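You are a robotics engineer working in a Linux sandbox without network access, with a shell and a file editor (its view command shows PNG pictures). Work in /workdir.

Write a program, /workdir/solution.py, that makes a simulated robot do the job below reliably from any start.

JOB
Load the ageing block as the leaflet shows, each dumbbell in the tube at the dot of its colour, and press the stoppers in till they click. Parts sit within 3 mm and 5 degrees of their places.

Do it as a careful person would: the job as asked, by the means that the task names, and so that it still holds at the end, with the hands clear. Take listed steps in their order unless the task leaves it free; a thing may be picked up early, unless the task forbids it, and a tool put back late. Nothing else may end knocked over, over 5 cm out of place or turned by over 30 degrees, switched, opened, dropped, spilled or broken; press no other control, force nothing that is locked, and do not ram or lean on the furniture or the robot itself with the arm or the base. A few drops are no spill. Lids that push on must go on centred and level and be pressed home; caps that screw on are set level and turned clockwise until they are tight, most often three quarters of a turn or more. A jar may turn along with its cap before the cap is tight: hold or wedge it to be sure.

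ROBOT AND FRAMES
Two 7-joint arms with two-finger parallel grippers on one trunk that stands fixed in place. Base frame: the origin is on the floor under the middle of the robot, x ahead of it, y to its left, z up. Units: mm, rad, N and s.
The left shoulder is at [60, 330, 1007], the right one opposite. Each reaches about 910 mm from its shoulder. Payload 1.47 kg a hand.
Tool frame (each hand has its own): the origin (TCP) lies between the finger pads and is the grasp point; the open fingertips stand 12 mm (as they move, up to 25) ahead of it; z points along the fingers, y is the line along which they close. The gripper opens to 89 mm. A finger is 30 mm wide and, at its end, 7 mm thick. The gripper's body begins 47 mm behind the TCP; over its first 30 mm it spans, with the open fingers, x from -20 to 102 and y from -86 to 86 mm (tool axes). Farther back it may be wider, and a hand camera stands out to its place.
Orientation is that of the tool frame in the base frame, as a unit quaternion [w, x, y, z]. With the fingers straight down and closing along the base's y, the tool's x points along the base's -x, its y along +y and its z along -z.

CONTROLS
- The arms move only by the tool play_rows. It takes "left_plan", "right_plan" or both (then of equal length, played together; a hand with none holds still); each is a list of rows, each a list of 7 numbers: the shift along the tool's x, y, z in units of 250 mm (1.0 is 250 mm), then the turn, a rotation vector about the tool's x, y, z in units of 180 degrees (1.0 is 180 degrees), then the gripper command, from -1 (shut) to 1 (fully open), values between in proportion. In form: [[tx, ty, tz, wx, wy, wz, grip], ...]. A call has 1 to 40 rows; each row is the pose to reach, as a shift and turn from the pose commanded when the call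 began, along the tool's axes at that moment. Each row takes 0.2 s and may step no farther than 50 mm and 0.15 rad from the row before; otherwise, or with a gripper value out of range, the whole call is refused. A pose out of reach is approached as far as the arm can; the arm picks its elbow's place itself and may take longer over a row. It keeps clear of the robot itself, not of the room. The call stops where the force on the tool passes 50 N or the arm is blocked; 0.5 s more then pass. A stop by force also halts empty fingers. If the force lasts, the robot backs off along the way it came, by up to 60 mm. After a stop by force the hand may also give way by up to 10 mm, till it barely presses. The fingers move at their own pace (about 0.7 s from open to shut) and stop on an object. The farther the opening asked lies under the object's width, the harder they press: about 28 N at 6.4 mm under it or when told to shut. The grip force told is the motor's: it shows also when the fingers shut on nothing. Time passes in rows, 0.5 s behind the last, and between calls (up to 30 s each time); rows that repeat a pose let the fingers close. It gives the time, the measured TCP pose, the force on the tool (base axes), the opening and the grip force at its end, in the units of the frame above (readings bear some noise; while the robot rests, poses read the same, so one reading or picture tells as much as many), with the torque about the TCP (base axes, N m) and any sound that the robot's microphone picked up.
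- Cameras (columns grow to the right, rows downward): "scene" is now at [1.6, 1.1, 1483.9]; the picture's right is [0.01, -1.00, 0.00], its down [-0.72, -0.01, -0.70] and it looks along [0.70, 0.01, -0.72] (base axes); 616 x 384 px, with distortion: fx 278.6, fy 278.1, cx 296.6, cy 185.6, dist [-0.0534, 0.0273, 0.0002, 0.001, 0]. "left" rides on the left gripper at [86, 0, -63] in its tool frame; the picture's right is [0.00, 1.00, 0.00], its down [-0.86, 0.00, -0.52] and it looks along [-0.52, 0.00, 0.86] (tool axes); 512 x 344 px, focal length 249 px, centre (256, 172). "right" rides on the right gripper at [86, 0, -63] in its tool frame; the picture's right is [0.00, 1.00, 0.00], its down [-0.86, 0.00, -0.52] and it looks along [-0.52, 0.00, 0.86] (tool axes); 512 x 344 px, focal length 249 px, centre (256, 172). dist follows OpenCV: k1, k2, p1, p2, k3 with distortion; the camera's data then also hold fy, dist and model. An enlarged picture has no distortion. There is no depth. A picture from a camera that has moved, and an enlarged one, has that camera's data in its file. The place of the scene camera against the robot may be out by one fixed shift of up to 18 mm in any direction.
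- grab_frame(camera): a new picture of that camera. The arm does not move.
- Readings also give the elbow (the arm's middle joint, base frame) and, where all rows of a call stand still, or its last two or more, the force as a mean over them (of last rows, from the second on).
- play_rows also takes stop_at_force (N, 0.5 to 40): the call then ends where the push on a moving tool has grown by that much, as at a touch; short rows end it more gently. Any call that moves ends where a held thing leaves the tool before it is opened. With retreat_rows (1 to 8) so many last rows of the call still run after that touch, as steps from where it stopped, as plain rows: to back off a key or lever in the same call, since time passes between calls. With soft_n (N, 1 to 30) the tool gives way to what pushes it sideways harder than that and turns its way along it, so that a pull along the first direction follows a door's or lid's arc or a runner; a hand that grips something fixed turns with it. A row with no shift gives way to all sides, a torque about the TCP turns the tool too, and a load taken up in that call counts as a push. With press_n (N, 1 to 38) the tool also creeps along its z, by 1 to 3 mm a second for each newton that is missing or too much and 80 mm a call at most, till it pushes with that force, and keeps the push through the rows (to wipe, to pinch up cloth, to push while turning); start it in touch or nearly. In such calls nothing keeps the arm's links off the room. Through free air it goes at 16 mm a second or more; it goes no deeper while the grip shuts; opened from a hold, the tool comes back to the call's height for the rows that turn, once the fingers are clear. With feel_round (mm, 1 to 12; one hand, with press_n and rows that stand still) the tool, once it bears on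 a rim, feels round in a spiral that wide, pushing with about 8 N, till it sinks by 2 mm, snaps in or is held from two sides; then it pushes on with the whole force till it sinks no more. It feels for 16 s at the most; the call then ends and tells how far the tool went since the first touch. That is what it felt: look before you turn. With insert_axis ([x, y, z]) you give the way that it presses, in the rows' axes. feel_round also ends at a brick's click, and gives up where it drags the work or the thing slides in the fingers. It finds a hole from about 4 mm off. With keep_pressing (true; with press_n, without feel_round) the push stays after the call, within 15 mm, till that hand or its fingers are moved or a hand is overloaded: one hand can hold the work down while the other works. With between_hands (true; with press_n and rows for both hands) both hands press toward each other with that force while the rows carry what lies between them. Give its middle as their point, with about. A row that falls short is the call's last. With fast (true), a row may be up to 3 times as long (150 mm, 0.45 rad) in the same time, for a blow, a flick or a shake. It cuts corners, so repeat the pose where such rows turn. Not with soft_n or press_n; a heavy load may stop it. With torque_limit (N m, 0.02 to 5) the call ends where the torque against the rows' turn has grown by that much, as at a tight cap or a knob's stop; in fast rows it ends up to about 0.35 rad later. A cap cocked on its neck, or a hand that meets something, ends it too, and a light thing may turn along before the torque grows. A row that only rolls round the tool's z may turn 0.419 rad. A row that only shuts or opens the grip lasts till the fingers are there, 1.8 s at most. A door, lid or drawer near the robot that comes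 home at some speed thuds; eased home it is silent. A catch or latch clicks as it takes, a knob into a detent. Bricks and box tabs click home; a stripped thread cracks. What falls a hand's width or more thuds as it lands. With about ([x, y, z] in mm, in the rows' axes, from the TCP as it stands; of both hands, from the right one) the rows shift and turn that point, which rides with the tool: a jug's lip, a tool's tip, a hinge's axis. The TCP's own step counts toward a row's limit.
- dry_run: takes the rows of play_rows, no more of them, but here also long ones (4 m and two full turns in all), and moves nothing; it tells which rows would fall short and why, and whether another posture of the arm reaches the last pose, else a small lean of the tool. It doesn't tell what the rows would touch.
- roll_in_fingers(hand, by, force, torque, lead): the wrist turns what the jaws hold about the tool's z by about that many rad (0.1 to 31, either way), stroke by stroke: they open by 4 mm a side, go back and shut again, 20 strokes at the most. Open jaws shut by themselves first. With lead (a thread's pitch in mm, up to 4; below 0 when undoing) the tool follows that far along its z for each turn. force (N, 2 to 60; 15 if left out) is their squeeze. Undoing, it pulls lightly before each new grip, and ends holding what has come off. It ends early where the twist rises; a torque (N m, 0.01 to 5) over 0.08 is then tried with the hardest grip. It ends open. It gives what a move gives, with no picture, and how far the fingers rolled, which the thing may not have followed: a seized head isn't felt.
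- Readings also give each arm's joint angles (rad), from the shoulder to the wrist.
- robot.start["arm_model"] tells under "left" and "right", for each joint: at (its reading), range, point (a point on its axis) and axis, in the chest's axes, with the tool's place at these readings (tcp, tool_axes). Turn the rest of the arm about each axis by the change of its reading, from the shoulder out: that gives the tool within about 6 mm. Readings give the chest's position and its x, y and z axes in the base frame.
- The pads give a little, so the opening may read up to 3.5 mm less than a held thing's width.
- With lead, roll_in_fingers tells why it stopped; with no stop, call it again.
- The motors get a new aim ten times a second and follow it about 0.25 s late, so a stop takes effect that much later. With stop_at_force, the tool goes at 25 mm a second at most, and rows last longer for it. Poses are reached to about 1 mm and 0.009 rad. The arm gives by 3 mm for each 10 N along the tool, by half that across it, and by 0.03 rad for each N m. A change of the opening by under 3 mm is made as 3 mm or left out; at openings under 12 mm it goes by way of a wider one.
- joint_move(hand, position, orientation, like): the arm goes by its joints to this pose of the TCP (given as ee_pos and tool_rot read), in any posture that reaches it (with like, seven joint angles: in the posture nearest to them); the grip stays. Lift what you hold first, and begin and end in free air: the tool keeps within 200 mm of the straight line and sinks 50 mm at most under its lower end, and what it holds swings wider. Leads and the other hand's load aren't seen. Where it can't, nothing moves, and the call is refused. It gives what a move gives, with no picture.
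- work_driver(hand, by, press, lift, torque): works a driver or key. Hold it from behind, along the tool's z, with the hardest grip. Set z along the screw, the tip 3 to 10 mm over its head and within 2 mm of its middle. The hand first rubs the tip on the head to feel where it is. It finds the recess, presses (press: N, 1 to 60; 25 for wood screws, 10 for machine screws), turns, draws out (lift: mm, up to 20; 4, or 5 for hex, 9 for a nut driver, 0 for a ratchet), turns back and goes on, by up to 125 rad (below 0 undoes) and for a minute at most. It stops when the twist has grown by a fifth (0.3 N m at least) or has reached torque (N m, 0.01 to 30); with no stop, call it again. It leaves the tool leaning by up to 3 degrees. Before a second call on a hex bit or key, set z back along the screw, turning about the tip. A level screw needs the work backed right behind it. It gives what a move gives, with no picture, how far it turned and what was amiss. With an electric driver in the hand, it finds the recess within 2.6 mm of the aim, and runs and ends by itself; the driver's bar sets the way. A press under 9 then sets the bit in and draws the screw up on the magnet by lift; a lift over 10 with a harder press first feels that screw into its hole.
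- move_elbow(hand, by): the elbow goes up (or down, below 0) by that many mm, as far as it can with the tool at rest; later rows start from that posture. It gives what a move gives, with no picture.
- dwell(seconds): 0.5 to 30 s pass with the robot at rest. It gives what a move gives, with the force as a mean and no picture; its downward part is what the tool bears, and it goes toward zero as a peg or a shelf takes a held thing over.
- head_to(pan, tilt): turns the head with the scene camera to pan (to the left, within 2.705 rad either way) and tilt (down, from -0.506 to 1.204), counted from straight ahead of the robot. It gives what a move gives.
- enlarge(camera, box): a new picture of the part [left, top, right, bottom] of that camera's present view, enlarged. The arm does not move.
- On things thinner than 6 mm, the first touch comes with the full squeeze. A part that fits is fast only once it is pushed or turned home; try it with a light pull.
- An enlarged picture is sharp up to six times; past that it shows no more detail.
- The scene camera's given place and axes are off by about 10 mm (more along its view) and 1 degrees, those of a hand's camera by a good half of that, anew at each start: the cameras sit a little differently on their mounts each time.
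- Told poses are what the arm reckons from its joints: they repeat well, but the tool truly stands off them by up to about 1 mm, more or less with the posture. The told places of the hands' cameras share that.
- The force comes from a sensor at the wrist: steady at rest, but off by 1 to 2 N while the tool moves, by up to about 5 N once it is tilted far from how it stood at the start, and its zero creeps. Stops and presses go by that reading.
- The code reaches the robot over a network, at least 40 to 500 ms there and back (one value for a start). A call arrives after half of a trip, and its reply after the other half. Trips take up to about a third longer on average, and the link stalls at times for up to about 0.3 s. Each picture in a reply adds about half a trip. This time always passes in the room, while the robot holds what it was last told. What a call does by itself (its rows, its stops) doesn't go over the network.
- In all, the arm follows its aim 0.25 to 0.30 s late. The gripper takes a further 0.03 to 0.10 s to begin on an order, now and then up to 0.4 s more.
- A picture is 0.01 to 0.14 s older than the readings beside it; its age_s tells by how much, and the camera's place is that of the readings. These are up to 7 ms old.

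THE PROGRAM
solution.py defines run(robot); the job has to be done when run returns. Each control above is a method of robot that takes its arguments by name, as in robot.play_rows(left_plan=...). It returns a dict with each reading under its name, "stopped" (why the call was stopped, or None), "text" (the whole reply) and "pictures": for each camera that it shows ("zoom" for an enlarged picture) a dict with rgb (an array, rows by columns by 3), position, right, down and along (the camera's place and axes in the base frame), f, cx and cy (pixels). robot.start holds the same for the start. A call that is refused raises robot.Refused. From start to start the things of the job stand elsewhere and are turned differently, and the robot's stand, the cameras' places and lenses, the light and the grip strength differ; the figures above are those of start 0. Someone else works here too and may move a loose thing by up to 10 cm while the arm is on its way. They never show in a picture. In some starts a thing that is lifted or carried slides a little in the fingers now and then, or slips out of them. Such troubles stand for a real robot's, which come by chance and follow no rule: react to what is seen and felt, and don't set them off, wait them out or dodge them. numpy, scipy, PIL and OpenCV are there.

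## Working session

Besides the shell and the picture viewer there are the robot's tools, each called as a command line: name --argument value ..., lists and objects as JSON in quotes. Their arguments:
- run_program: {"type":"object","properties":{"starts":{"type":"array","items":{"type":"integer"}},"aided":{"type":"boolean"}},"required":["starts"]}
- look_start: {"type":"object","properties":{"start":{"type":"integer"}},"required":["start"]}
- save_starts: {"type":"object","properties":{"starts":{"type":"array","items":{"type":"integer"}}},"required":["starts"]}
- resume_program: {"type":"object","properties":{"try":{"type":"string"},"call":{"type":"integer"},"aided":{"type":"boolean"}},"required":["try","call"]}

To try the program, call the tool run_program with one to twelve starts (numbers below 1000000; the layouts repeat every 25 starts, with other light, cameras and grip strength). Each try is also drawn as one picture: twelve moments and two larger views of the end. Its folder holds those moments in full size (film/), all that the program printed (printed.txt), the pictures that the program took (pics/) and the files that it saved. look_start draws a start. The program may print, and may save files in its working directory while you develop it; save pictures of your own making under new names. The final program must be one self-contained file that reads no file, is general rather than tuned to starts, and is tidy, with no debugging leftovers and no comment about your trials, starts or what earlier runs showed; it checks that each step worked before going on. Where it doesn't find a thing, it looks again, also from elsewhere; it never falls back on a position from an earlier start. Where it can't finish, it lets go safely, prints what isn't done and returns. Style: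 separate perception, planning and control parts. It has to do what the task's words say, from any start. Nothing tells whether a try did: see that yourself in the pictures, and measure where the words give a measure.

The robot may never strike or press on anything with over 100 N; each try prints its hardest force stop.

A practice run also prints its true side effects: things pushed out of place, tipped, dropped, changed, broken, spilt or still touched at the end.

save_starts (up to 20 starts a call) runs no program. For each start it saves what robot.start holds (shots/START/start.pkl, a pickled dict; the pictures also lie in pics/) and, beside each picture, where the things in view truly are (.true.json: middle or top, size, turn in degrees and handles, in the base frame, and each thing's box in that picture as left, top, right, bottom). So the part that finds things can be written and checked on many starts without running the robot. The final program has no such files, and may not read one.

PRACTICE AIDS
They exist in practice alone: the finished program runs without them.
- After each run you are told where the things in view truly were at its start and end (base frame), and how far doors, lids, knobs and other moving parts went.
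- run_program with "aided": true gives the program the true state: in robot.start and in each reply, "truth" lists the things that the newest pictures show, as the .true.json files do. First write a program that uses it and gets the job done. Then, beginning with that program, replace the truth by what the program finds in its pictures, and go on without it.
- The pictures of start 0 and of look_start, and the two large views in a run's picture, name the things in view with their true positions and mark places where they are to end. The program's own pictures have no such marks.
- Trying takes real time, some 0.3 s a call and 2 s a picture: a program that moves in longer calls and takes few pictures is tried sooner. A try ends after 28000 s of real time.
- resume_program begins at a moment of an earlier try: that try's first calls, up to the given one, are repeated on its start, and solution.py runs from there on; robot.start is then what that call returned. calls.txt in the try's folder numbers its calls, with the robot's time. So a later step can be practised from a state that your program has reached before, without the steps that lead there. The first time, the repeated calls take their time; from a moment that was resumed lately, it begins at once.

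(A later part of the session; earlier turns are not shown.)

```bash
cd /workdir && cat src/c_plan.py src/d_ctrl.py
```

```text
# ------------------------------------------------------------------ planning

SHOULDERS = {"left": np.array([60.0, 330.0, 1007.0]), "right": np.array([60.0, -330.0, 1007.0])}
ARM_SPAN, WRIST_LENGTH, WRIST_OFFSET = 648.8, 247.0, 76.0
PAD_HALF_WIDTH = 15.0
TILTS = np.radians([12, 22, 25, 28, 31, 34, 37, 40, 48, 55, 62, 68, 74, 80, 86])
HEADINGS = np.radians(np.arange(-130, 131, 5.0))
PLUMB_VIEW = np.radians(31)
SPARE_TO_TAKE, SPARE_TO_LEAVE = 11.0, 4.0
UNFIT = 100.0
TAKE, LEAVE = 0, 1


def tool_axes(heading, tilt):
    """Fingers lean from straight down towards the heading and close along a level line."""
    along = np.sin(tilt) * level(heading) - np.cos(tilt) * UP
    top = np.cos(tilt) * level(heading) + np.sin(tilt) * UP
    return np.column_stack([top, np.cross(along, top), along])


def finger_length(opening):
    """How far the fingertips stand ahead of the TCP."""
    return 55 * np.sqrt(1 - (opening / 110 - 0.149) ** 2) - 30


def grip_offset(width, depth, tilt):
    """The TCP against an upright part's top, (ahead, up), with the pads' low corner `depth` under that top."""
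    tip = finger_length(width)
    corner_ahead = tip * np.sin(tilt) - PAD_HALF_WIDTH * np.cos(tilt)
    corner_below = tip * np.cos(tilt) + PAD_HALF_WIDTH * np.sin(tilt)
    return -max(corner_ahead, -5.0), corner_below - depth


def hand_outline(opening, tilt):
    """Rows (ahead, up, inner, outer) from the TCP that trace the hand, grown by the room it needs."""
    gap, tip = opening / 2, finger_length(opening)
    boxes = [(-15, 15, tip - 9, tip, gap, gap + 7), (-15, 15, tip - 40, tip - 9, gap, gap + 14),
             (-17, 17, tip - 52, tip - 40, gap - 4, gap + 26), (-17, 17, tip - 64, tip - 52, gap - 8, gap + 40),
             (-17, 17, tip - 90, tip - 64, 0, gap + 53), (-23, 106, -77, -44, 0, 57), (-44, 106, -115, -74, 0, 60),
             (-52, 52, -200, -115, 0, 60), (-75, 75, -300, -200, 0, 75)]
    rows = []
    for x0, x1, z0, z1, inner, outer in boxes:
        share = np.linspace(0, 1, 13)
        x = np.r_[np.full(13, x0), x0 + share * (x1 - x0), np.full(13, x1)]
        z = np.r_[z0 + share * (z1 - z0), np.full(13, z1), z0 + share * (z1 - z0)]
        rows.append(np.column_stack([x * np.cos(tilt) + z * np.sin(tilt), x * np.sin(tilt) - z * np.cos(tilt),
                                     np.full(39, inner), np.full(39, outer)]))
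    return np.vstack(rows)


def reach_margin(side, positions, headings, tilt):
    """How much farther the arm could stretch with the TCP at these places."""
    along = np.sin(tilt) * level(headings) - np.cos(tilt) * UP
    wrist = positions - WRIST_LENGTH * along - SHOULDERS[side]
    axial = (wrist * along).sum(-1)
    radial = np.sqrt(np.maximum((wrist ** 2).sum(-1) - axial ** 2, 0))
    return ARM_SPAN - np.hypot(radial - WRIST_OFFSET, axial)


@dataclass
class Obstacles:
    """Upright columns (x, y, top, radius) on the bench, and the leaflet that leans back behind the block."""
    columns: np.ndarray
    bench: float
    leaflet: np.ndarray

    def clearance(self, positions, headings, tilt, opening):
        ahead, up, inner, outer = hand_outline(opening, tilt).T
        forward, sideways = level(headings), level(headings + np.pi / 2)
        height = positions[:, 2:] + up
        room = height.min(1) - self.bench - 14
        for column in self.columns:
            offset = column[:3] - positions
            along = (offset * forward).sum(1)[:, None] - ahead
            across = abs((offset * sideways).sum(1))[:, None]
            beside = np.hypot(along, np.maximum(np.maximum(inner - across, across - outer), 0)) - column[3]
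            room = np.minimum(room, np.maximum(beside, height - column[2]).min(1))
        x = positions[:, :1] + forward[:, :1] * ahead + abs(sideways[:, :1]) * outer
        y = positions[:, 1:2] + forward[:, 1:2] * ahead
        before = self.leaflet[0] + 0.6 * (height - self.bench) - x
        return np.minimum(room, np.maximum(before, abs(y - self.leaflet[1]) - outer - 270).min(1))


@dataclass
class Layout:
    """Where block, rack and tray stand, which parts are still in stock and which are loaded."""
    places: dict = field(default_factory=dict)
    stock: dict = field(default_factory=lambda: {(kind, slot): point + kind.stock_top * UP
                                                 for kind in KINDS for slot, point in enumerate(kind.slots)})
    loaded: set = field(default_factory=set)

    @property
    def bench(self):
        return self.places["block"][2]

    def stock_top(self, kind, slot):
        return in_base(self.places[kind.board], self.stock[kind, slot])

    def note_stock(self, kind, slot, top):
        place = self.places[kind.board]
        self.stock[kind, slot] = (top - place[:3]) @ turn(place[3] * UP)

    def seat_top(self, kind, seat):
        return in_base(self.places["block"], kind.seats[seat] + kind.seated_top * UP)

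    def obstacles(self, without=()):
        tops = [(self.stock_top(*part), part[0].width) for part in self.stock if part[0].board in self.places]
        tops += [(self.seat_top(*part), part[0].width) for part in self.loaded]
        columns = [[*top, width / 2] for top, width in tops if all(flat_distance(top, spot) > 5 for spot in without)]
        for name, place in self.places.items():
            y, top, radius = {"block": (0, BLOCK_TOP, 42), "rack": (44, 31, 24), "tray": (44, 41, 20)}[name]
            columns += [[*point, radius] for point in in_base(place, row(range(-90, 91, 30), y) + top * UP)]
        return Obstacles(np.array(columns), self.bench, self.leaflet_foot())

    def leaflet_foot(self):
        """The nearest that the leaflet can stand: just behind whatever lies before it."""
        outlines = np.vstack([in_base(place, FIXTURES[name].points) for name, place in self.places.items()])
        middle = self.places["block"][1]
        return np.array([outlines[abs(outlines[:, 1] - middle) < 200, 0].max() + 8, middle])


@dataclass(frozen=True)
class Grasp:
    """A way to hold a part: `headings` are the hand's to TAKE and to LEAVE it, `height` is its top's on the way."""
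    side: str
    width: float
    depth: float
    tilt: float
    fall: float
    height: float = 0.0
    headings: tuple = ()
    cost: float = 0.0

    @property
    def style(self):
        return self.side, self.width, round(self.tilt / 0.15)

    def positions(self, tops, headings):
        ahead, up = grip_offset(self.width, self.depth, self.tilt)
        return tops + ahead * level(headings) + up * UP

    def pose(self, top, stage):
        return Pose(self.positions(top, self.headings[stage]), tool_axes(self.headings[stage], self.tilt))

    def raised(self, top, stage):
        return self.pose(np.r_[top[:2], self.height], stage)


def heading_costs(grasp, top, spare, headings, heights, obstacles):
    """Costs of holding a part at a place, by carrying height and heading: UNFIT and more where the hand can't."""
    positions = grasp.positions(top, headings)
    low = reach_margin(grasp.side, positions, headings, grasp.tilt)
    high = reach_margin(grasp.side, positions + (heights - top[2])[:, None, None] * UP, headings, grasp.tilt)
    reach = np.minimum(low, high + 5)
    room = np.full(len(headings), -9.0)
    room[low > 0] = obstacles.clearance(positions[low > 0], headings[low > 0], grasp.tilt, grasp.width + spare)
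    outward = top - SHOULDERS[grasp.side]
    askew = abs(wrapped(headings - np.arctan2(outward[1], outward[0])))
    cost = np.maximum(45 - reach, 0) ** 2 / 100 + np.maximum(5 - room, 0) ** 2 + askew ** 2
    return cost + UNFIT * ((reach < 5) | (room < 1) | (askew > np.radians(115)))


def way_is_clear(grasp, kind, source, goal, obstacles):
    """Whether the hand and the part, even if it has slid down in the fingers, pass over everything."""
    tops = np.linspace(np.r_[source[:2], grasp.height], np.r_[goal[:2], grasp.height], 40)
    headings = np.linspace(*grasp.headings, 40)
    in_the_way = obstacles.columns[obstacles.columns[:, 2] > grasp.height - kind.length - grasp.depth - 8]
    return (all(flat_distance(tops, column[:3]).min() > column[3] + kind.width / 2 + 8 for column in in_the_way)
            and obstacles.clearance(grasp.positions(tops, headings), headings, grasp.tilt, grasp.width).min() > 5)


def plan_grasps(layout, kind, slot, goal):
    """Ways to take a part from its slot so that its top ends at the goal, best first."""
    source = layout.stock_top(kind, slot)
    obstacles = layout.obstacles(without=(source, goal))
    lowest = layout.bench + kind.mouth
    floors = np.linspace(max(obstacles.columns[:, 2].max(), lowest), lowest, 3)
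    holds = [(kind.width, HEADINGS, HEADINGS, 0)]
    if kind is DUMBBELL:
        yaws = np.array([[layout.places[name][3]] for name in (kind.board, "block")]) + [0, np.pi]
        holds = [(kind.width, *wrapped(yaws + np.pi / 2), 0), (DUMBBELL_THICKNESS, *wrapped(yaws), 5)]
    grasps = []
    for side, tilt, fall, (rank, depth), (width, first, second, handicap) in itertools.product(
            SIDES, TILTS, kind.falls, enumerate(kind.grip_depths), holds):
        grasp, heights = Grasp(side, width, depth, tilt, fall), floors + 12 + depth + kind.length
        costs = (heading_costs(grasp, source, SPARE_TO_TAKE, first, heights, obstacles)[:, :, None]
                 + heading_costs(grasp, goal + fall * UP, SPARE_TO_LEAVE, second, heights, obstacles)[:, None]
                 + 0.3 * (first[:, None] - second) ** 2)
        handicap += 2 * rank + fall / 4 + 8 * (tilt - PLUMB_VIEW) ** 2
        for height, table in zip(heights, costs):
            if table.min() < UNFIT:
                i, j = np.unravel_index(table.argmin(), table.shape)
                cost = table.min() + handicap + (heights[0] - height) / 20
                grasps.append(replace(grasp, height=height, headings=(first[i], second[j]), cost=cost))
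    ranked = sorted(set(grasps), key=lambda grasp: grasp.cost)
    return list(itertools.islice((grasp for grasp in ranked if way_is_clear(grasp, kind, source, goal, obstacles)), 30))


def plan_order(layout):
    """The leaflet's order; the thermometer comes earlier only where the loaded tubes would shut the hand out."""
    others = KINDS[:-1]
    for count in range(len(others), -1, -1):
        loaded = set(itertools.product(others[:count], range(len(HOLES))))
        stock = {part: top for part, top in layout.stock.items() if part not in loaded}
        if plan_grasps(replace(layout, loaded=loaded, stock=stock), THERMOMETER, 0, layout.seat_top(THERMOMETER, 0)):
            return others[:count] + (THERMOMETER,) + others[count:]
    return KINDS


def plan_seats(layout, kind):
    """The seats that are ready for a kind of part, the farthest first, so that the hand passes over few parts."""
    shoulder = SHOULDERS["left" if kind.board == "rack" else "right"]
    ready = [seat for seat in range(len(kind.seats))
             if kind in (TUBE, THERMOMETER) or (KINDS[KINDS.index(kind) - 1], seat) in layout.loaded]
    return sorted(ready, key=lambda seat: -flat_distance(layout.seat_top(kind, seat), shoulder))


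def plan_view(side, target, distance, obstacles, swing=0.0, plumb=False):
    """A pose that aims the hand's camera at the target from above, or holds it plumb over the target; its cost."""
    outward = target - SHOULDERS[side]
    wished = np.arctan2(outward[1], outward[0]) + swing
    best = (None, np.inf)
    for tilt in TILTS[TILTS < np.radians(60 if plumb else 75)]:
        axes = np.array([tool_axes(heading, tilt) for heading in HEADINGS])
        positions = target - axes @ MOUNT.position + distance * (UP if plumb else -axes @ MOUNT.axes[:, 2])
        cost = (wrapped(HEADINGS - wished) ** 2 + 3 * (tilt - PLUMB_VIEW) ** 2
                + np.maximum(35 - reach_margin(side, positions, HEADINGS, tilt), 0) / 10
                + np.maximum(15 - obstacles.clearance(positions, HEADINGS, tilt, FULL_OPENING), 0))
        if cost.min() < best[1]:
            best = Pose(positions[cost.argmin()], axes[cost.argmin()]), cost.min()
    return best


def plan_calibration(side, target, obstacles):
    """Views of the target that differ in heading, roll, tilt and place."""
    first, left, right = (plan_view(side, target, 240, obstacles, swing)[0] for swing in (0, -0.8, 0.8))
    forward, sideways = level(first.heading), first.axes[:, 1]
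    return [first, first.shifted(60 * sideways), first.turned(0.4 * forward, target), left,
            first.turned(0.2 * sideways, target), right, first.turned(-0.4 * forward, target),
            first.shifted(-60 * sideways), first.shifted(40 * UP - 50 * forward)]


def plan_counter_shift(loads, drifts, load):
    """The shift that cancels the hand's drift at a load, from its drifts at the loads so far."""
    return -load * np.dot(loads, drifts) / (np.dot(loads, loads) + 4)


def swing_between(first, second):
    """A pose halfway between two that turns through the robot's front, never round its back."""
    middle = (first.heading + second.heading) / 2
    ends = [pose.turned((middle - pose.heading) * UP, pose.position) for pose in (first, second)]
    return ends[0].towards(ends[1], 0.5)


def backed_off(pose, height):
    """The pose drawn back along the fingers till it is at least that high."""
    return pose.shifted(pose.axes[:, 2] * max(height - pose.position[2], 0) / pose.axes[2, 2])


# ------------------------------------------------------------------- control

OUTWARD = {"left": 1, "right": -1}
PARKED = {side: Pose(np.array([430.0, 380 * sign, 1170]), tool_axes(0.0, PLUMB_VIEW)) for side, sign in OUTWARD.items()}
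READY = {side: Pose(np.array([620.0, 450 * sign, 1090]), tool_axes(0.2 * sign, 0.7)) for side, sign in OUTWARD.items()}
EASY_POSTURE = [-0.2, 0.0, 0.0, 2.2, 0.0, 0.4, 0.0]
CLEAR_HEIGHT = 1060.0
WORK_SPOT = np.array([640.0, 0.0, 830.0])
MOST_ROWS = 40
ATTEMPTS = 4
TOLERANCE = 3.0
PRESS_OPENING = 14.0
SIDE_GIVE = 0.5


class Setback(Exception):
    """A step didn't work out; it may be tried again."""


class Arm:
    """One arm with its gripper and camera: moves in base coordinates and keeps the latest readings."""

    def __init__(self, robot, side):
        self.robot, self.side = robot, side
        self.note(robot.start)
        self.grip = self.opening
        self.correction = np.zeros(6)
        self.rests_at = None

    def note(self, reply):
        w, x, y, z = reply[f"{self.side}_tool_rot"]
        self.pose = Pose(np.array(reply[f"{self.side}_ee_pos"], float), Rotation.from_quat([x, y, z, w]).as_matrix())
        self.force = np.array(reply.get(f"{self.side}_mean force", reply[f"{self.side}_contact_force"]), float)
        self.opening = reply[f"{self.side}_opening"]
        self.text = reply.get("text", "")
        self.stopped = reply.get("stopped")

    def rows(self, path):
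        command = float(np.clip(2 * self.grip / FULL_OPENING - 1, -1, 1))
        return {f"{self.side}_plan": [[*(self.pose.axes.T @ (pose.position - self.pose.position) / 250).tolist(),
                                       *(turn_vector(self.pose.axes.T @ pose.axes) / np.pi).tolist(), command]
                                      for pose in path]}

    def play(self, path, **options):
        self.rests_at = None
        self.note(self.robot.play_rows(**self.rows(path), **options))
        return not self.stopped and "out of reach" not in self.text

    def can_follow(self, *poses):
        count = MOST_ROWS // len(poses)
        path = [first.towards(second, (k + 1) / count)
                for first, second in zip((self.pose, *poses), poses) for k in range(count)]
        return "fall short" not in self.robot.dry_run(**self.rows(path))["text"]

    def move(self, goal, step=35.0, **options):
        """Goes to a pose on a straight line; False if the arm was stopped or fell short."""
        while True:
            angle = np.linalg.norm(turn_vector(self.pose.axes.T @ goal.axes))
            count = int(max(np.linalg.norm(goal.position - self.pose.position) / step, angle / 0.13)) + 1
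            path = [self.pose.towards(goal, (k + 1) / count) for k in range(min(count, MOST_ROWS))]
            arrived = self.play(path, **options)
            if count <= MOST_ROWS or not arrived:
                return arrived

    def go(self, *poses, **options):
        for pose in poses:
            if not self.move(pose, **options):
                raise Setback(self.stopped or "the arm fell short")

    def settle(self, pose):
        """Goes to a pose and takes up what the arm then stands off it."""
        for _ in range(4):
            if (np.linalg.norm(pose.position - self.pose.position) < 0.35
                    and np.linalg.norm(turn_vector(self.pose.axes.T @ pose.axes)) < 0.004):
                break
            self.go(pose)

    def feel_down(self, goal, force, step=0.8):
        """Sinks slowly until it is at the goal or meets something; tells how far above the goal it ends."""
        self.move(goal, step=step, stop_at_force=force)
        return self.pose.position[2] - goal.position[2]

    def sink(self, goal):
        """Feels its way down, going on from wherever it gave way to as long as that gains ground."""
        short = self.feel_down(goal, 3)
        for _ in range(5):
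            if short < 2:
                break
            before, short = short, self.feel_down(self.pose.at_height(goal.position[2]), 5)
            log('   sink %.1f > %.1f' % (before, short), self.pose.position - goal.position)
            if before - short < 1.5:
                break
        return short

    def creep(self, *shifts):
        """Makes small shifts slowly and evenly, then rests so that the force is a mean."""
        path = [self.pose]
        for shift in shifts:
            count, begin = min(int(np.linalg.norm(shift) / 0.8) + 1, 30), path[-1]
            path += [begin.shifted(shift * (k + 1) / count) for k in range(count)]
        self.play(path[1:] + path[-1:] * 3)

        self.grip = opening
        self.play([self.pose])

    def rest_force(self):
        self.play([self.pose] * 3)
        return self.force

    def swing_to(self, pose, **options):
        """Travels over the bench."""
        if abs(pose.heading - self.pose.heading) > np.pi / 2:
            self.go(swing_between(self.pose, pose), **options)
        self.go(pose, **options)

    def travel(self, pose):
        """Goes to a pose over the top of everything; False if it didn't get there."""
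        if self.pose.position[2] < CLEAR_HEIGHT - 2:
            self.move(backed_off(self.pose, CLEAR_HEIGHT))
        self.grip = FULL_OPENING
        with suppress(Setback):
            self.swing_to(backed_off(pose, CLEAR_HEIGHT))
            return pose.position[2] >= CLEAR_HEIGHT or self.move(pose)
        return False

    def unwind(self, pose):
        """Goes to a pose in free air by the joints, into the posture from which the bench is easiest to reach."""
        x, y, z, w = Rotation.from_matrix(pose.axes).as_quat().tolist()
        with suppress(self.robot.Refused):
            self.note(self.robot.joint_move(hand=self.side, position=pose.position.tolist(), orientation=[w, x, y, z],
                                            like=EASY_POSTURE))

    def park(self):
        """Draws back out of the other arm's way."""
        pose = PARKED[self.side]
        if self.rests_at is not pose and not self.travel(pose):
            self.unwind(pose)
        self.rests_at = pose

    def get_ready(self):
        pose = READY[self.side]
        if self.rests_at is not pose:
            self.travel(pose)
            self.unwind(pose)
        self.rests_at = pose

    def look(self):
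        return View(self.robot.grab_frame(camera=self.side)["pictures"][self.side], self.correction)

    def look_closely(self, point, size):
        """An enlarged picture of about that many mm round a point."""
        seen = (point - self.pose.position - self.pose.axes @ MOUNT.position) @ self.pose.axes @ MOUNT.axes
        half = np.clip(size / 2 / seen[2] * FOCAL, 29, FRAME[1] / 2 - 1) * FRAME / FRAME[1]
        middle = np.clip(seen[:2] / seen[2] * FOCAL + FRAME / 2, half, FRAME - half)
        reply = self.robot.enlarge(camera=self.side, box=np.r_[middle - half, middle + half].tolist())
        return View(reply["pictures"]["zoom"], self.correction)
```

```bash
cd /workdir && sed -n 1,300p src/e_job.py
```

```text
class Surveyor:
    """Looks with the hands' cameras and keeps the layout up to date."""

    def __init__(self, arms, layout):
        self.arms, self.layout = arms, layout

    def use(self, side):
        """One arm works at a time."""
        for arm in self.arms.values():
            if arm.side != side:
                arm.park()
        if self.arms[side].rests_at is PARKED[side]:
            self.arms[side].get_ready()
        return self.arms[side]

    def look_down(self, target, distance, swing=0.0, plumb=False):
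        """Brings the camera that gets there best over a target."""
        views = {side: plan_view(side, target, distance, self.layout.obstacles(), swing, plumb) for side in SIDES}
        side = min(SIDES, key=lambda side: views[side][1] + flat_distance(target, SHOULDERS[side]) / 1000)
        arm, pose = self.use(side), views[side][0]
        if not arm.travel(pose):
            arm.get_ready()
            arm.travel(pose)
        arm.rest_force()
        return arm

    def survey(self):
        for arm in self.arms.values():
            arm.unwind(PARKED[arm.side])
            arm.park()
        self.find_block()
        bench = np.mean([self.calibrate(side) for side in SIDES])
        block = self.layout.places["block"]
        block[2] = bench
        for name, usual in (("tray", -1), ("rack", 1)):
            self.find(name, [np.array([WORK_SPOT[0], block[1] + usual * y, bench]) for y in (280, 170, 420, -280)])

    def find_block(self):
        """A first, rough place of the block, and with it the height of the bench."""
        for side, y in (("left", 110), ("right", -110), ("left", 300), ("right", -300)):
            arm = self.use(side)
            arm.move(Pose(np.array([WORK_SPOT[0] - 50, y, 1200]), tool_axes(-0.3 * np.sign(y), PLUMB_VIEW)))
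            view = arm.look()
            place, score = max((search(view, FIXTURES["block"], WORK_SPOT + [0, y, z], 260, 3, ALL_ROUND)
                                for z in (-20, 0, 20)), key=lambda found: found[1])
            log('block', place, score)
            if score > 0.65:
                self.layout.places["block"] = place
                return
        raise Setback("the block wasn't found")

    def calibrate(self, side):
        """Finds how a hand's camera sits on its mount, from views of the block; gives the height of the bench."""
        for _ in range(ATTEMPTS):
            arm, block, views, places = self.use(side), self.layout.places["block"], [], []
            for pose in plan_calibration(side, block[:3] + BLOCK_TOP * UP, self.layout.obstacles()):
                arm.move(pose)
                arm.rest_force()
                view = arm.look()
                rough = search(view, FIXTURES["block"], block[:3], 35, 2, block[3] + np.radians(np.arange(-6, 7, 2)))[0]
                place, share = refine(view, BLOCK_FACE, rough, free=(0, 1, 2, 3))
                if share > 0.6:
                    views.append(view)
                    places.append(place)
            arm.park()
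            if len(views) >= 6:
                correction, block, misfit = calibrate(views, places)
                log('cal', side, len(views), correction[:3], correction[3:] * 1e3, block, '%.2f' % misfit)
                if misfit < 0.25:
                    arm.correction, self.layout.places["block"] = correction, block
                    return block[2]
            self.find_block()
        raise Setback("the cameras couldn't be set right")

    def find(self, name, spots):
        """Seeks a fixture from over each spot in turn and measures it from straight above; gives that view."""
        for spot in spots:
            for _ in range(3):
                view = self.look_down(spot + BLOCK_TOP * UP, 280).look()
                place = see_fixture(view, name, spot)
                if place is None:
                    break
                if flat_distance(place[:3], spot) < 40:
                    self.layout.places[name] = place
                    return view
                spot = place[:3]
        raise Setback(f"the {name} wasn't found")

    def find_again(self, name):
        known = self.layout.places[name][:3]
        return self.find(name, [known + shift for shift in ([0, 0, 0], [0, 100, 0], [0, -100, 0], [-70, 0, 0])])

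    def pair_colours(self):
        """For each hole the slot of the dumbbell that has its dot's colour."""
        view = self.find_again("rack")
        tabs = [view.colour(in_base(self.layout.places["rack"], row(np.linspace(-4, 4, 9), 0) + top))
                for (kind, _), top in self.layout.stock.items() if kind is DUMBBELL]
        view = self.find_again("block")
        middles = in_base(self.layout.places["block"], DOTS + BLOCK_TOP * UP)
        dots = [view.colour(rings(4, middle).points) for middle in middles]
        log('colours', match_colours(dots, tabs), *np.round(dots), *np.round(tabs))
        return match_colours(dots, tabs)

    def follow(self, arm, name):
        """Measures a fixture from where the hand is, so that the hand's own errors drop out; False if it is hidden."""
        known = self.layout.places[name]
        place = follow_fixture(arm.look(), name, known)
        if place is None:
            return False
        self.layout.places[name] = place
        if np.linalg.norm((place - known) * [1, 1, 0, 100]) > 10:
            raise Setback(f"the {name} has moved")
        return True

    def locate(self, arm, kind, top, yaw=0.0):
        return see_part(arm.look_closely(top, kind.width + 40), kind, top, 6, yaw)

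    def look_into_tube(self, seat):
        """How far the dumbbell's top and its foot are off its seat, or None."""
        for swing in (0.0, 0.6):
            arm = self.look_down(self.layout.seat_top(DUMBBELL, seat), 190, swing, plumb=True)
            self.follow(arm, "block")
            middle = self.layout.seat_top(DUMBBELL, seat)
            seen = see_dumbbell(arm.look_closely(middle, 45), middle)
            if seen:
                return seen
        return None

    def off_centre(self, kind, name, spot):
        """From straight above: how far a part's top is off a spot on a fixture, or None if it isn't there."""
        arm = self.look_down(in_base(self.layout.places[name], spot), 170, plumb=True)
        self.follow(arm, name)
        top = in_base(self.layout.places[name], spot)
        seen = self.locate(arm, kind, top)
        return None if seen is None else seen - top

    def off_seat(self, kind, seat):
        return self.off_centre(kind, "block", kind.seats[seat] + kind.seated_top * UP)

    def is_seated(self, kind, seat):
        return (self.look_into_tube(seat) if kind is DUMBBELL else self.off_seat(kind, seat)) is not None

    def mouth_offset(self, kind, seat):
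        """Tubes have play in the block, so the mouth that takes a stopper or a pipe is off the seat's middle."""
        offset = self.off_seat({STOPPER: TUBE, VENT: STOPPER}[kind], seat) if kind in (STOPPER, VENT) else None
        log('  mouth', offset)
        return np.zeros(3) if offset is None else offset

    def slant(self, kind):
        """Where a part's lower end is against its top. The thermometer leans in its slot, and stays so when held."""
        if kind is not THERMOMETER:
            return np.zeros(3)
        offset = self.off_centre(kind, kind.board, kind.slots[0] + kind.stock_top * UP)
        log('  slant', offset)
        return np.zeros(3) if offset is None else -1.6 * offset / max(np.linalg.norm(offset) / 2, 1)

    def find_part(self, kind, slot):
        """Seeks a part in its slot and then all round it, on its board and on the bench."""
        self.find_again(kind.board)
        board, known = self.layout.places[kind.board], self.layout.stock_top(kind, slot)
        others = [self.layout.stock_top(*part) for part in self.layout.stock if part[0] is kind and part[1] != slot]
        others += [self.layout.seat_top(*part) for part in self.layout.loaded if part[0] is kind]
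        for shift in ([0, 0, 0], [0, 80, 0], [0, -80, 0], [-70, 0, 0], [60, 0, 0]):
            arm = self.look_down(known + shift, 230)
            top = self.locate(arm, kind, known, board[3])
            if top is None:
                view = arm.look()
                top = see_part(view, kind, known, 130, board[3], others)
                if top is not None:
                    on_board = (abs((top - board[:3]) @ turn(board[3] * UP))[:2] < BOARD_SIZE / 2).all()
                    height = self.layout.bench + (kind.stock_top if on_board else kind.length)
                    sight = (top - view.position) * (height - view.position[2]) / (top - view.position)[2]
                    top = self.locate(arm, kind, view.position + sight, board[3])
            if top is not None:
                self.layout.note_stock(kind, slot, top)
                return True
        return False


class Handling:
    """What one hand does with one part."""

    def __init__(self, surveyor, grasp, kind, slot):
        self.surveyor, self.layout, self.arm = surveyor, surveyor.layout, surveyor.use(grasp.side)
        self.grasp, self.kind, self.slot = grasp, kind, slot

    def holds(self):
        width = self.grasp.width
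        return self.arm.grip < width and max(width - 3, 1.5) < self.arm.opening < width + 1.5

    def check_hold(self):
        if not self.holds():
            raise Setback("it isn't in the fingers")

    @property
    def source(self):
        return self.layout.stock_top(self.kind, self.slot)

    def visit_board(self):
        self.arm.swing_to(backed_off(self.grasp.raised(self.source, TAKE), CLEAR_HEIGHT))
        self.surveyor.follow(self.arm, self.kind.board)

    def approach(self, goal):
        """Goes over the part; False if the arm couldn't take it from there to the goal."""
        arm, grasp = self.arm, self.grasp
        arm.get_ready()
        start, end = grasp.raised(self.source, TAKE), grasp.raised(goal, LEAVE)
        entry = backed_off(start, CLEAR_HEIGHT)
        route = [grasp.pose(self.source, TAKE), start, swing_between(start, end), end,
                 grasp.pose(goal + grasp.fall * UP, LEAVE), end]
        if not arm.can_follow(swing_between(arm.pose, entry), entry, start, *route):
            log('  dry run failed')
            return False
        self.visit_board()
        arm.grip = grasp.width + SPARE_TO_TAKE
        arm.go(grasp.raised(self.source, TAKE), grasp.pose(self.source + (grasp.depth + 22) * UP, TAKE))
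        return arm.can_follow(*route)

    def pick(self):
        arm, grasp, kind = self.arm, self.grasp, self.kind
        top = self.surveyor.locate(arm, kind, self.source, self.layout.places[kind.board][3])
        if top is None:
            raise Setback("it isn't where it was")
        self.layout.note_stock(kind, self.slot, top)
        arm.settle(grasp.pose(top + (grasp.depth + 4) * UP, TAKE))
        if arm.feel_down(grasp.pose(top, TAKE), 5, step=2.5) > 2.5:
            raise Setback("the fingers met something")
        arm.settle(grasp.pose(top, TAKE))
        arm.set_grip(grasp.width - 4 if kind is STOPPER else max(grasp.width - 7, 0))
        self.check_hold()
        arm.go(self.over(top, TAKE, kind.holder_top), step=4)
        arm.go(grasp.raised(top, TAKE), step=20)
        self.check_hold()

    def foot_offset(self, slant):
        """Where the held part's lower end is against where it would be if the part hung straight.

        A dumbbell that hangs by its edges is centred by the pads and can only swing ahead or back.
        """
        arm, grasp = self.arm, self.grasp
        if self.kind is DUMBBELL and grasp.width == DUMBBELL.width:
            foot = arm.pose.position - grasp.positions(DUMBBELL.length * UP, arm.pose.heading)
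            seen, forward = see_foot(arm.look_closely(foot, 30), foot, arm.pose.heading), level(arm.pose.heading)
            if seen is not None:
                return 0.7 * ((seen - foot) @ forward) * forward
        return turn((grasp.headings[LEAVE] - grasp.headings[TAKE]) * UP) @ slant

    def bring(self, top, stage, mouth):
        """Carries the part over a place and sinks till its lower end is a little above the mouth there."""
        self.arm.swing_to(self.grasp.raised(top, stage), step=30)
        if not self.arm.move(self.over(top, stage, mouth), step=8, stop_at_force=6):
            raise Setback("something is in the way")
        self.check_hold()

    def over(self, top, stage, mouth):
        return self.grasp.pose(np.r_[top[:2], self.layout.bench + mouth + self.kind.length + self.grasp.depth], stage)

    def sight_block(self, top, mouth):
        """Measures the block from over the goal or, where the hand hides it there, from a little farther back."""
        grasp, heading = self.grasp, self.grasp.headings[LEAVE]
        if self.surveyor.follow(self.arm, "block"):
            return
        obstacles = self.layout.obstacles(without=(self.source, top))
        for behind in top - np.outer((60, 120), level(heading)):
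            if (way_is_clear(replace(grasp, headings=(heading, heading)), self.kind, top, behind, obstacles)
                    and self.arm.can_follow(grasp.raised(top, LEAVE), grasp.raised(behind, LEAVE))):
                self.rise()
                self.arm.go(grasp.raised(behind, LEAVE), step=20)
                log('  stepped back')
                if self.surveyor.follow(self.arm, "block"):
                    break
        if flat_distance(self.arm.pose.position, grasp.raised(top, LEAVE).position) > 20:
            self.bring(top, LEAVE, mouth)

    def insert(self, top, stage, mouth):
        """Lowers the part home; where it lands on the rim, it tries all round."""
        arm, grasp = self.arm, self.grasp
        for offset in [np.zeros(3)] + [radius * level(k * np.pi / 3) for radius in (1, 2.2, 3.5) for k in range(6)]:
            arm.settle(self.over(top + offset, stage, mouth))
            short = arm.sink(grasp.pose(top + offset, stage))
            log('  insert', offset, '%.1f' % short, arm.force)
            self.check_hold()
            if short < min(grasp.depth, self.layout.bench + mouth + self.kind.length - top[2]) - 2:
                return
        raise Setback("it didn't go in")

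    def release(self):
        self.arm.set_grip(max(self.grasp.width + SPARE_TO_LEAVE, 12.5))
        self.arm.go(self.arm.pose.shifted((self.grasp.depth + 15) * UP), step=8)

    def let_go(self, top):
        """Leaves the part in its seat. One that has still to fall is let go from rest, so that it falls straight."""
        if self.grasp.fall:
            self.arm.settle(self.grasp.pose(top, LEAVE))
            self.arm.rest_force()
        self.release()

    def press(self, top, most):
```

```bash
cd /workdir && sed -n 300,570p src/e_job.py; cat final.sh mk.sh; cat dev/rig.py dev/hook.py
```

```text
    def press(self, top, most):
        """Presses a stopper down with the corners of the fingertips; tells whether it clicked.

        The arm yields sideways under load. That would rock the tube and the dumbbell in it, so it is taken out.
        """
        arm, axes = self.arm, self.grasp.pose(top, LEAVE).axes
        corner = np.array([-PAD_HALF_WIDTH, 0, finger_length(PRESS_OPENING)])
        arm.set_grip(PRESS_OPENING)
        arm.settle(Pose(top + 4 * UP - axes @ corner, axes))
        zero, start = arm.rest_force(), arm.pose.point(corner)
        sent, shift, loads, drifts = np.zeros(3), -5 * UP, [], []
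        for _ in range(20):
            arm.creep(shift)
            sent, force, moved = sent + shift, arm.force - zero, arm.pose.point(corner) - start
            clicked = "snap" in arm.text
            if clicked or force[2] > most or moved[2] < -11:
                break
            loads.append(force[2])
            drifts.append(moved - sent - SIDE_GIVE * force)
            shift = (plan_counter_shift(loads, drifts, force[2] + 3.3) - sent) * FLAT - 3 * UP
        log('  press', clicked, force)
        arm.creep(moved[2] * UP - sent, 3 * UP)
        arm.go(arm.pose.shifted(22 * UP))
        arm.set_grip(self.grasp.width + SPARE_TO_LEAVE)
        return clicked

    def draw_upright(self, top, way):
        """Sets the held pipe's end lightly on a leaning dumbbell's top and draws that top along the way."""
        arm = self.arm
        for inward in (2.0, 3.5):
            contact = top + inward * unit(way) + self.kind.length * UP
            arm.settle(self.over(contact, LEAVE, DUMBBELL.mouth))
            if arm.feel_down(self.grasp.pose(contact + 4 * UP, LEAVE), 3, step=2.5) < 12:
                break
        else:
            raise Setback("the pipe didn't get into the tube")
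        zero = arm.rest_force()
        for _ in range(12):
            arm.play([arm.pose.shifted(-0.8 * UP)] * 3)
            if arm.force[2] - zero[2] > 2.2:
                break
        log('  touch', arm.pose.position - self.grasp.pose(contact, 1).position, arm.force - zero)
        self.dbg('touch')
        arm.play([arm.pose.shifted(way * min(k / 14, 1)) for k in range(1, 18)])
        log('  drawn', way, arm.pose.position - self.grasp.pose(contact, 1).position, arm.force - zero)
        self.dbg('drawn')
        arm.go(arm.pose.shifted(5 * UP), step=0.7)
        self.dbg('lifted')
        arm.go(self.over(contact + way, LEAVE, DUMBBELL.mouth), step=4)

    def lever_tube(self, mouth, way):
        """Tips a tube along the way with the held pipe. Over the rim of its hole, its foot then slides back."""
        arm, inside = self.arm, self.grasp.pose(mouth + (self.kind.length - 10) * UP, LEAVE)
        if arm.feel_down(inside, 3, step=2.5) > 3:
            raise Setback("the pipe didn't get into the tube")
        arm.go(inside.shifted(7 * way), step=2)
        arm.move(inside.shifted(15 * way), step=0.4, stop_at_force=4)
        log('  levered', (arm.pose.position - inside.position) @ way, arm.force, arm.stopped)
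        self.dbg('levered')
        arm.go(inside.shifted(5 * way), step=0.3)
        self.dbg('eased')

    def put_back(self):
        """Returns the part to where it was taken from, as deep as it will go."""
        with suppress(Setback):
            self.arm.swing_to(self.grasp.raised(self.source, TAKE), step=30)
            self.visit_board()
        with suppress(Setback):
            self.bring(self.source, TAKE, self.kind.holder_top)
        with suppress(Setback):
            self.insert(self.source, TAKE, self.kind.holder_top)
        self.release()

    def rise(self):
        height = self.grasp.raised(np.zeros(3), TAKE).position[2]
        if self.arm.pose.position[2] < height - 2:
            self.arm.move(self.arm.pose.at_height(height), step=20)

    def finish(self):
        """Leaves the hand empty and clear of everything."""
        if self.holds():
            self.rise()
            self.put_back()
        elif self.arm.grip < self.grasp.width:
            self.arm.set_grip(max(self.arm.opening, self.grasp.width) + SPARE_TO_LEAVE)
        self.rise()


class Job:
    """Loads the block step by step."""

    def __init__(self, robot):
        self.arms = {side: Arm(robot, side) for side in SIDES}
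        self.layout = Layout()
        self.surveyor = Surveyor(self.arms, self.layout)
        self.dumbbell_slots = []
        self.hand, self.tried = None, []
        self.shifted, self.standing, self.clicked = set(), set(), set()

    def slots(self, kind):
        return [slot for other, slot in self.layout.stock if other is kind]

    @contextmanager
    def holding(self, kind, slots, goal):
        """Picks a part, in a new way if one has failed before; whatever happens then, the hand ends empty and clear."""
        options = [(grasp, slot) for slot in slots for grasp in plan_grasps(self.layout, kind, slot, goal)]
        for _ in range(min(len(options), 20)):
            options.sort(key=lambda option: option[0].cost + 15 * self.tried.count(option[0].style))
            grasp, slot = options.pop(0)
            self.tried.append(grasp.style)
            log(kind.name, slot, f"{grasp.side} t{np.degrees(grasp.tilt):.0f} h{np.degrees(grasp.headings[0]):.0f}>{np.degrees(grasp.headings[1]):.0f} c{grasp.cost:.0f} w{grasp.width} z{grasp.height:.0f} f{grasp.fall}")
            self.hand = Handling(self.surveyor, grasp, kind, slot)
            try:
                if self.hand.approach(goal):
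                    self.hand.pick()
                    yield self.hand
                    return
            finally:
                self.hand.finish()
        self.hand = None
        raise Setback("there is none within reach")

    def transfer(self, kind, seat):
        """One attempt at taking a part from its slot to its seat."""
        slots = [slot for slot in self.slots(kind) if kind is not DUMBBELL or slot == self.dumbbell_slots[seat]]
        aside, slant = self.surveyor.mouth_offset(kind, seat), self.surveyor.slant(kind)
        with self.holding(kind, slots, self.layout.seat_top(kind, seat)) as hand:
            hand.bring(self.layout.seat_top(kind, seat) + aside, LEAVE, kind.mouth)
            hand.sight_block(self.layout.seat_top(kind, seat) + aside, kind.mouth)
            top = self.layout.seat_top(kind, seat) + aside
            aim = top + hand.grasp.fall * UP - hand.foot_offset(slant)
            hand.insert(aim, LEAVE, kind.mouth)
            hand.let_go(aim)
            if kind is STOPPER:
                self.press_home(seat, top)
            if kind is not DUMBBELL:
                seen = self.surveyor.locate(hand.arm, kind, top)
                if seen is None or flat_distance(seen, top) > 4:
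                    raise Setback("the hand's camera doesn't show it in its seat")
        if kind is DUMBBELL and not self.surveyor.is_seated(kind, seat):
            raise Setback("it isn't seen in its tube")

    def load(self, kind, seat):
        """Brings one part into its seat; after a setback it looks at how things stand and tries again."""
        self.tried = []
        for _ in range(ATTEMPTS):
            self.hand = None
            try:
                self.transfer(kind, seat)
                break
            except Setback as why:
                log('!! SETBACK', kind.name, seat, why)
                print(f"Setback with {kind.name} {seat + 1}: {why}. Looking again.")
            self.surveyor.find_again("block")
            if self.hand and self.surveyor.is_seated(kind, seat):
                break
            if self.hand and not self.surveyor.find_part(kind, self.hand.slot):
                del self.layout.stock[kind, self.hand.slot]
        else:
            raise Setback("all attempts failed")
        del self.layout.stock[kind, self.hand.slot]
        self.layout.loaded.add((kind, seat))

    def press_home(self, seat, top):
        if any(self.hand.press(top, most) for most in (30, 36, 40)):
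            self.clicked.add(seat)

    def press_again(self, seat):
        """Goes back to a stopper that sits in its tube's mouth but hasn't been heard to click."""
        top = self.layout.seat_top(STOPPER, seat) + self.surveyor.mouth_offset(VENT, seat)
        arm = self.surveyor.use(self.hand.grasp.side)
        if arm.travel(self.hand.grasp.pose(top + 30 * UP, LEAVE)):
            self.press_home(seat, top)
            self.hand.rise()

    @contextmanager
    def pipe_over(self, seat, aside):
        """Holds a vent pipe over a tube, to serve as a tool; it goes back to its slot afterwards."""
        goal = self.layout.seat_top(DUMBBELL, seat) + VENT.length * UP
        with self.holding(VENT, self.slots(VENT), goal) as hand:
            hand.bring(goal + aside, LEAVE, DUMBBELL.mouth)
            hand.sight_block(goal + aside, DUMBBELL.mouth)
            yield hand

    def right_dumbbell(self, seat, top, foot):
        """Draws a leaning dumbbell's top over its foot."""
        lean = unit(top - foot)
        way = (np.clip(foot @ lean, -6, 5) - top @ lean) * lean
        with self.pipe_over(seat, top) as hand:
            hand.draw_upright(self.layout.seat_top(DUMBBELL, seat) + top, way)

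    def centre_dumbbell(self, seat, offset):
        """Brings a dumbbell nearer to its place by shifting its tube within the play of the hole."""
        self.shifted.add(seat)
        with self.pipe_over(seat, np.zeros(3)) as hand:
            hand.lever_tube(self.layout.seat_top(TUBE, seat), unit(offset))

    def stand_up(self, seat):
        """Looks down a tube and puts the dumbbell right if need be; tells whether it then stands in the middle.

        While it falls back the same way, it is drawn a little farther past its foot each time.
        """
        beyond, self.tried = None, []
        for attempts_left in range(2 * ATTEMPTS, -1, -1):
            with logged():
                seen = self.surveyor.look_into_tube(seat)
                if seen is None:
                    return False
                top, foot = seen
                if flat_distance(top, foot) > 1:
                    lean = unit(top - foot)
                    beyond = lean * (0 if beyond is None else np.clip(beyond @ lean - 1.2, -2.4, 2.4))
                    if attempts_left:
                        self.right_dumbbell(seat, top, foot + beyond)
                elif flat_distance(top, 0) > TOLERANCE - 1 and seat not in self.shifted and attempts_left > 2:
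                    self.centre_dumbbell(seat, top)
                else:
                    return flat_distance(top, 0) < TOLERANCE
        return False

    def step(self, kind, seat):
        """One part of the leaflet's list. A dumbbell is checked once more before its tube is shut."""
        if kind is STOPPER and self.stand_up(seat):
            self.standing.add(seat)
        self.load(kind, seat)
        if kind is DUMBBELL:
            self.stand_up(seat)
        if kind is STOPPER and seat not in self.clicked:
            self.press_again(seat)

    def run(self):
        self.surveyor.survey()
        self.dumbbell_slots = self.surveyor.pair_colours()
        order = plan_order(self.layout)
        if order != KINDS:
            print("The thermometer goes in before its turn: later on the hand couldn't get at its hole.")
        for kind in order:
            for seat in plan_seats(self.layout, kind):
                try:
                    self.step(kind, seat)
                except Setback as why:
                    print(f"Giving up {kind.name} {seat + 1}: {why}.")

    def wind_up(self):
        """Takes the hands clear and tells what isn't done."""
        for arm in self.arms.values():
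            arm.park()
        shut = [seat for seat in range(len(HOLES)) if (STOPPER, seat) in self.layout.loaded]
        flaws = [f"{kind.name} {seat + 1} isn't loaded"
                 for kind in KINDS for seat in range(len(kind.seats)) if (kind, seat) not in self.layout.loaded]
        flaws += [f"dumbbell {seat + 1} wasn't seen upright and centred" for seat in shut if seat not in self.standing]
        flaws += [f"stopper {seat + 1} didn't click" for seat in shut if seat not in self.clicked]
        print(f"Not done: {'; '.join(flaws)}." if flaws else "The block is loaded.")


def run(robot):
    job = Job(robot)
    try:
        job.run()
    except (Setback, robot.Refused) as why:
        print(f"Can't go on: {why}.")
    job.wind_up()
#!/bin/sh
# the final file: the sources without the development logging
cd /workdir; cat src/a_head.py src/b_see.py src/c_plan.py src/d_ctrl.py src/e_job.py | grep -v -E '^ *(log|self\.dbg)\(' | sed 's/with logged():/with suppress(Setback):/' > solution.py; python3 -m py_compile solution.py
#!/bin/sh
cd /workdir; cat src/a_head.py src/b_see.py src/c_plan.py src/d_ctrl.py src/e_job.py dev/hook.py $1 > solution.py; python3 -m py_compile solution.py
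import os,random,json
def restore(robot,stage):
    n=int(os.getcwd().split('start')[-1]);ST=pickle.load(open('/workdir/dev/states2.pkl','rb'))[n][stage]
    job=Job(Spy(robot));L=job.layout
    L.places={k:np.array(v) for k,v in ST['places'].items()}
    for s,c in ST['corr'].items(): job.arms[s].correction=np.array(c)
    for k in KINDS[:1+['tube','dumbbell','stopper'].index(stage)]:
        for i in range(4): L.loaded.add((k,i));del L.stock[k,i]
    job.dumbbell_slots=[2,0,3,1]
    return job,n
def restore_at(robot,d,clock,loaded):
    S=[s for s in pickle.load(open('/workdir/runs/'+d+'/snaps.pkl','rb')) if s['clock']<=clock]
    job=Job(Spy(robot));L=job.layout;L.places={k:np.array(v) for k,v in S[-1]['places'].items()}
    for s in S: job.arms[s['side']].correction=s['corr']
    job.dumbbell_slots=[2,0,3,1]
    for k,i in loaded: L.loaded.add((k,i));del L.stock[k,job.dumbbell_slots[i] if k is DUMBBELL else i]
    return job

# ---- dev instrumentation (truth only used for logging)
import pickle,time,traceback,zlib
np.set_printoptions(precision=2,suppress=True,linewidth=220)
_logf=open('log.txt','w');RES=[];G={'truth':[],'clock':0,'job':None,'snaps':[]}
def log(*a): _logf.write('%6.1f '%G['clock']+' '.join(map(str,a))+'\n');_logf.flush()
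NAMES={TUBE:'ageing tube',DUMBBELL:'small dumbbell',STOPPER:'stopper',VENT:'vent pipe',THERMOMETER:'dial thermometer'}
def near(kind,X):
    t=[t for t in G['truth'] if t['name']==NAMES[kind]]
    return min(t,key=lambda t:np.linalg.norm(np.array(t['centre'])-X)) if t else None
_note=Arm.note
def note(s,reply):
    _note(s,reply);G['truth']=reply.get('truth') or G['truth'];G['clock']=reply['clock'];s.q=reply[s.side+'_joint angles']
    h=[l for l in s.text.split('\n') if 'heard' in l]
    if h and 'snap' not in h[0]: log('   HEARD',h);RES.append('heard')
    if s.stopped and 'as was asked' not in s.stopped: log('   STOPPED',s.stopped,s.pose.position,s.q)
    if 'out of reach' in s.text: log('   SHORT',s.pose.position,s.q)
Arm.note=note
class Spy:
    def __init__(s,r): s._r=r
    def __getattr__(s,n):
        f=getattr(s._r,n)
        if n not in('grab_frame','enlarge'): return f
        def g(**k):
            reply=f(**k);a=G['job'].arms[k['camera']];G['truth']=reply.get('truth') or G['truth']
            for p in reply['pictures'].values():
                q=dict(p);q['rgb']=cv2.imencode('.png',p['rgb'])[1]
                G['snaps'].append(dict(clock=G['clock'],pic=q,side=a.side,corr=a.correction,truth=G['truth'],pose=(a.pose.position,a.pose.axes),w=a.opening,places={k:v.copy() for k,v in G['job'].layout.places.items()},tag=G.get('tag','')))
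            return reply
        return g
def held(h,tag):
    arm,g,kind=h.arm,h.grasp,h.kind
    a,u=grip_offset(g.width,g.depth,g.tilt);c=arm.pose.position-a*level(arm.pose.heading)-(u+kind.length/2)*UP;t=near(kind,c)
    if t:
        d=np.array(t['centre'])-c
        if np.linalg.norm(d)<45:
            log('  held',tag,d,t['tilt'],'w',arm.opening)
            if 4.5<np.linalg.norm(d) or t['tilt']>3: RES.append('slid(%s%.0f/%d)'%(kind.name[:4],d[2],t['tilt']))
def wrap(cls,name,before=None,after=None):
    f=getattr(cls,name)
    def g(s,*a,**k):
        old=G.get('tag','');G['tag']=old+'/'+name+''.join(':'+x.name[:4] for x in a if isinstance(x,Kind) and name=='load')
        try:
            if before: before(s,*a)
            r=f(s,*a,**k)
            if after: after(s,r,*a)
            return r
        finally: G['tag']=old
    setattr(cls,name,g)
def state(kind,seat):
    L=G['job'].layout;c=L.seat_top(kind,seat)-kind.length/2*UP;t=near(kind,c)
    if t and np.linalg.norm(t['centre']-c)<24: return np.array(t['centre'])-c,t['tilt'],round(wrapped(t['yaw']-np.degrees(L.places['block'][3]),180))
def placed(s,r,kind,seat):
    st=state(kind,seat);log('  placed',kind.name,seat,st)
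    if kind in (STOPPER,VENT):
        d=state(DUMBBELL,seat)
        if d and d[1]>3: RES.append('LEANS%d'%seat)
def looked(s,r,seat):
    st=state(DUMBBELL,seat);log('  looked',seat,r,'TRUE',st)
    if 'stand_up' in G['tag']: RES.append(('?' if r is None else 'L' if (r[1]-r[0]).any() else 'U')+('%d'%st[1] if st else ''))
def dbg(h,tag):
    if tag in('levered','eased'): h.arm.look()
    for k in (DUMBBELL,TUBE):
        t=near(k,h.arm.pose.position)
        if t: log('    ',tag,k.name,t['centre'],t['tilt'],t['yaw'])
Handling.dbg=dbg
_log=log
def log(*a):
    _log(*a)
    if a[0]=='  stepped back': RES.append('back')
    if str(a[0]).startswith('  insert') and np.any(a[1]): RES.append('ring')
    if str(a[0]).startswith('!!'): RES.append('SB(%s)'%' '.join(map(str,a[1:]))[:40])
wrap(Handling,'insert',before=lambda s,*a:held(s,'insert'));wrap(Job,'load',after=placed);wrap(Surveyor,'look_into_tube',after=looked)
wrap(Job,'stand_up');wrap(Handling,'approach',after=lambda s,r,*a:r or RES.append('dry'));wrap(Handling,'foot_offset');wrap(Handling,'pick');wrap(Handling,'put_back')
for n in ('follow','locate','find','calibrate','find_part'): wrap(Surveyor,n)
_run=run;_init=Job.__init__
def init(s,r): _init(s,r);G['job']=s
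Job.__init__=init
def closing(robot):
    job=G['job'];L=job.layout;b=L.places['block'];mid=in_base(b,np.array([-23,8,70.]));G['tag']='closing';opts=[]
    for y in (150,300,450,600):
        for side,sg in zip(SIDES,(1,-1)):
            p=np.array([400.,sg*y,1080.]);h=np.arctan2(*(mid-p)[1::-1]);opts.append((abs(abs(wrapped(h-b[3],np.pi))-0.75),side,Pose(p,tool_axes(h,np.radians(76)))))
    for c,side,pose in sorted(opts,key=lambda o:o[0]):
        arm=job.surveyor.use(side)
        arm.get_ready()
        if arm.can_follow(pose):
            arm.move(pose);arm.rest_force();arm.look()
            for k in range(4): arm.look_closely(L.seat_top(DUMBBELL,k)-10*UP,70)
            arm.park();break
    G['truth']=robot.grab_frame(camera='scene').get('truth') or []
    RES.append('END%s'%[(lambda st:st and (st[1],round(float(np.hypot(*st[0][:2])))))(state(DUMBBELL,k)) for k in range(4)])
def run(robot):
    try:
        _run(Spy(robot));closing(robot)
    except Exception as e: log(traceback.format_exc());print('EXC',repr(e)[:80])
    pickle.dump(G['snaps'],open('snaps.pkl','wb'))
    print(*RES,'t=%.0f'%G['clock'])
@contextmanager
def logged():
    try: yield
    except Setback as why: log('!! SETBACK stand',why)
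```

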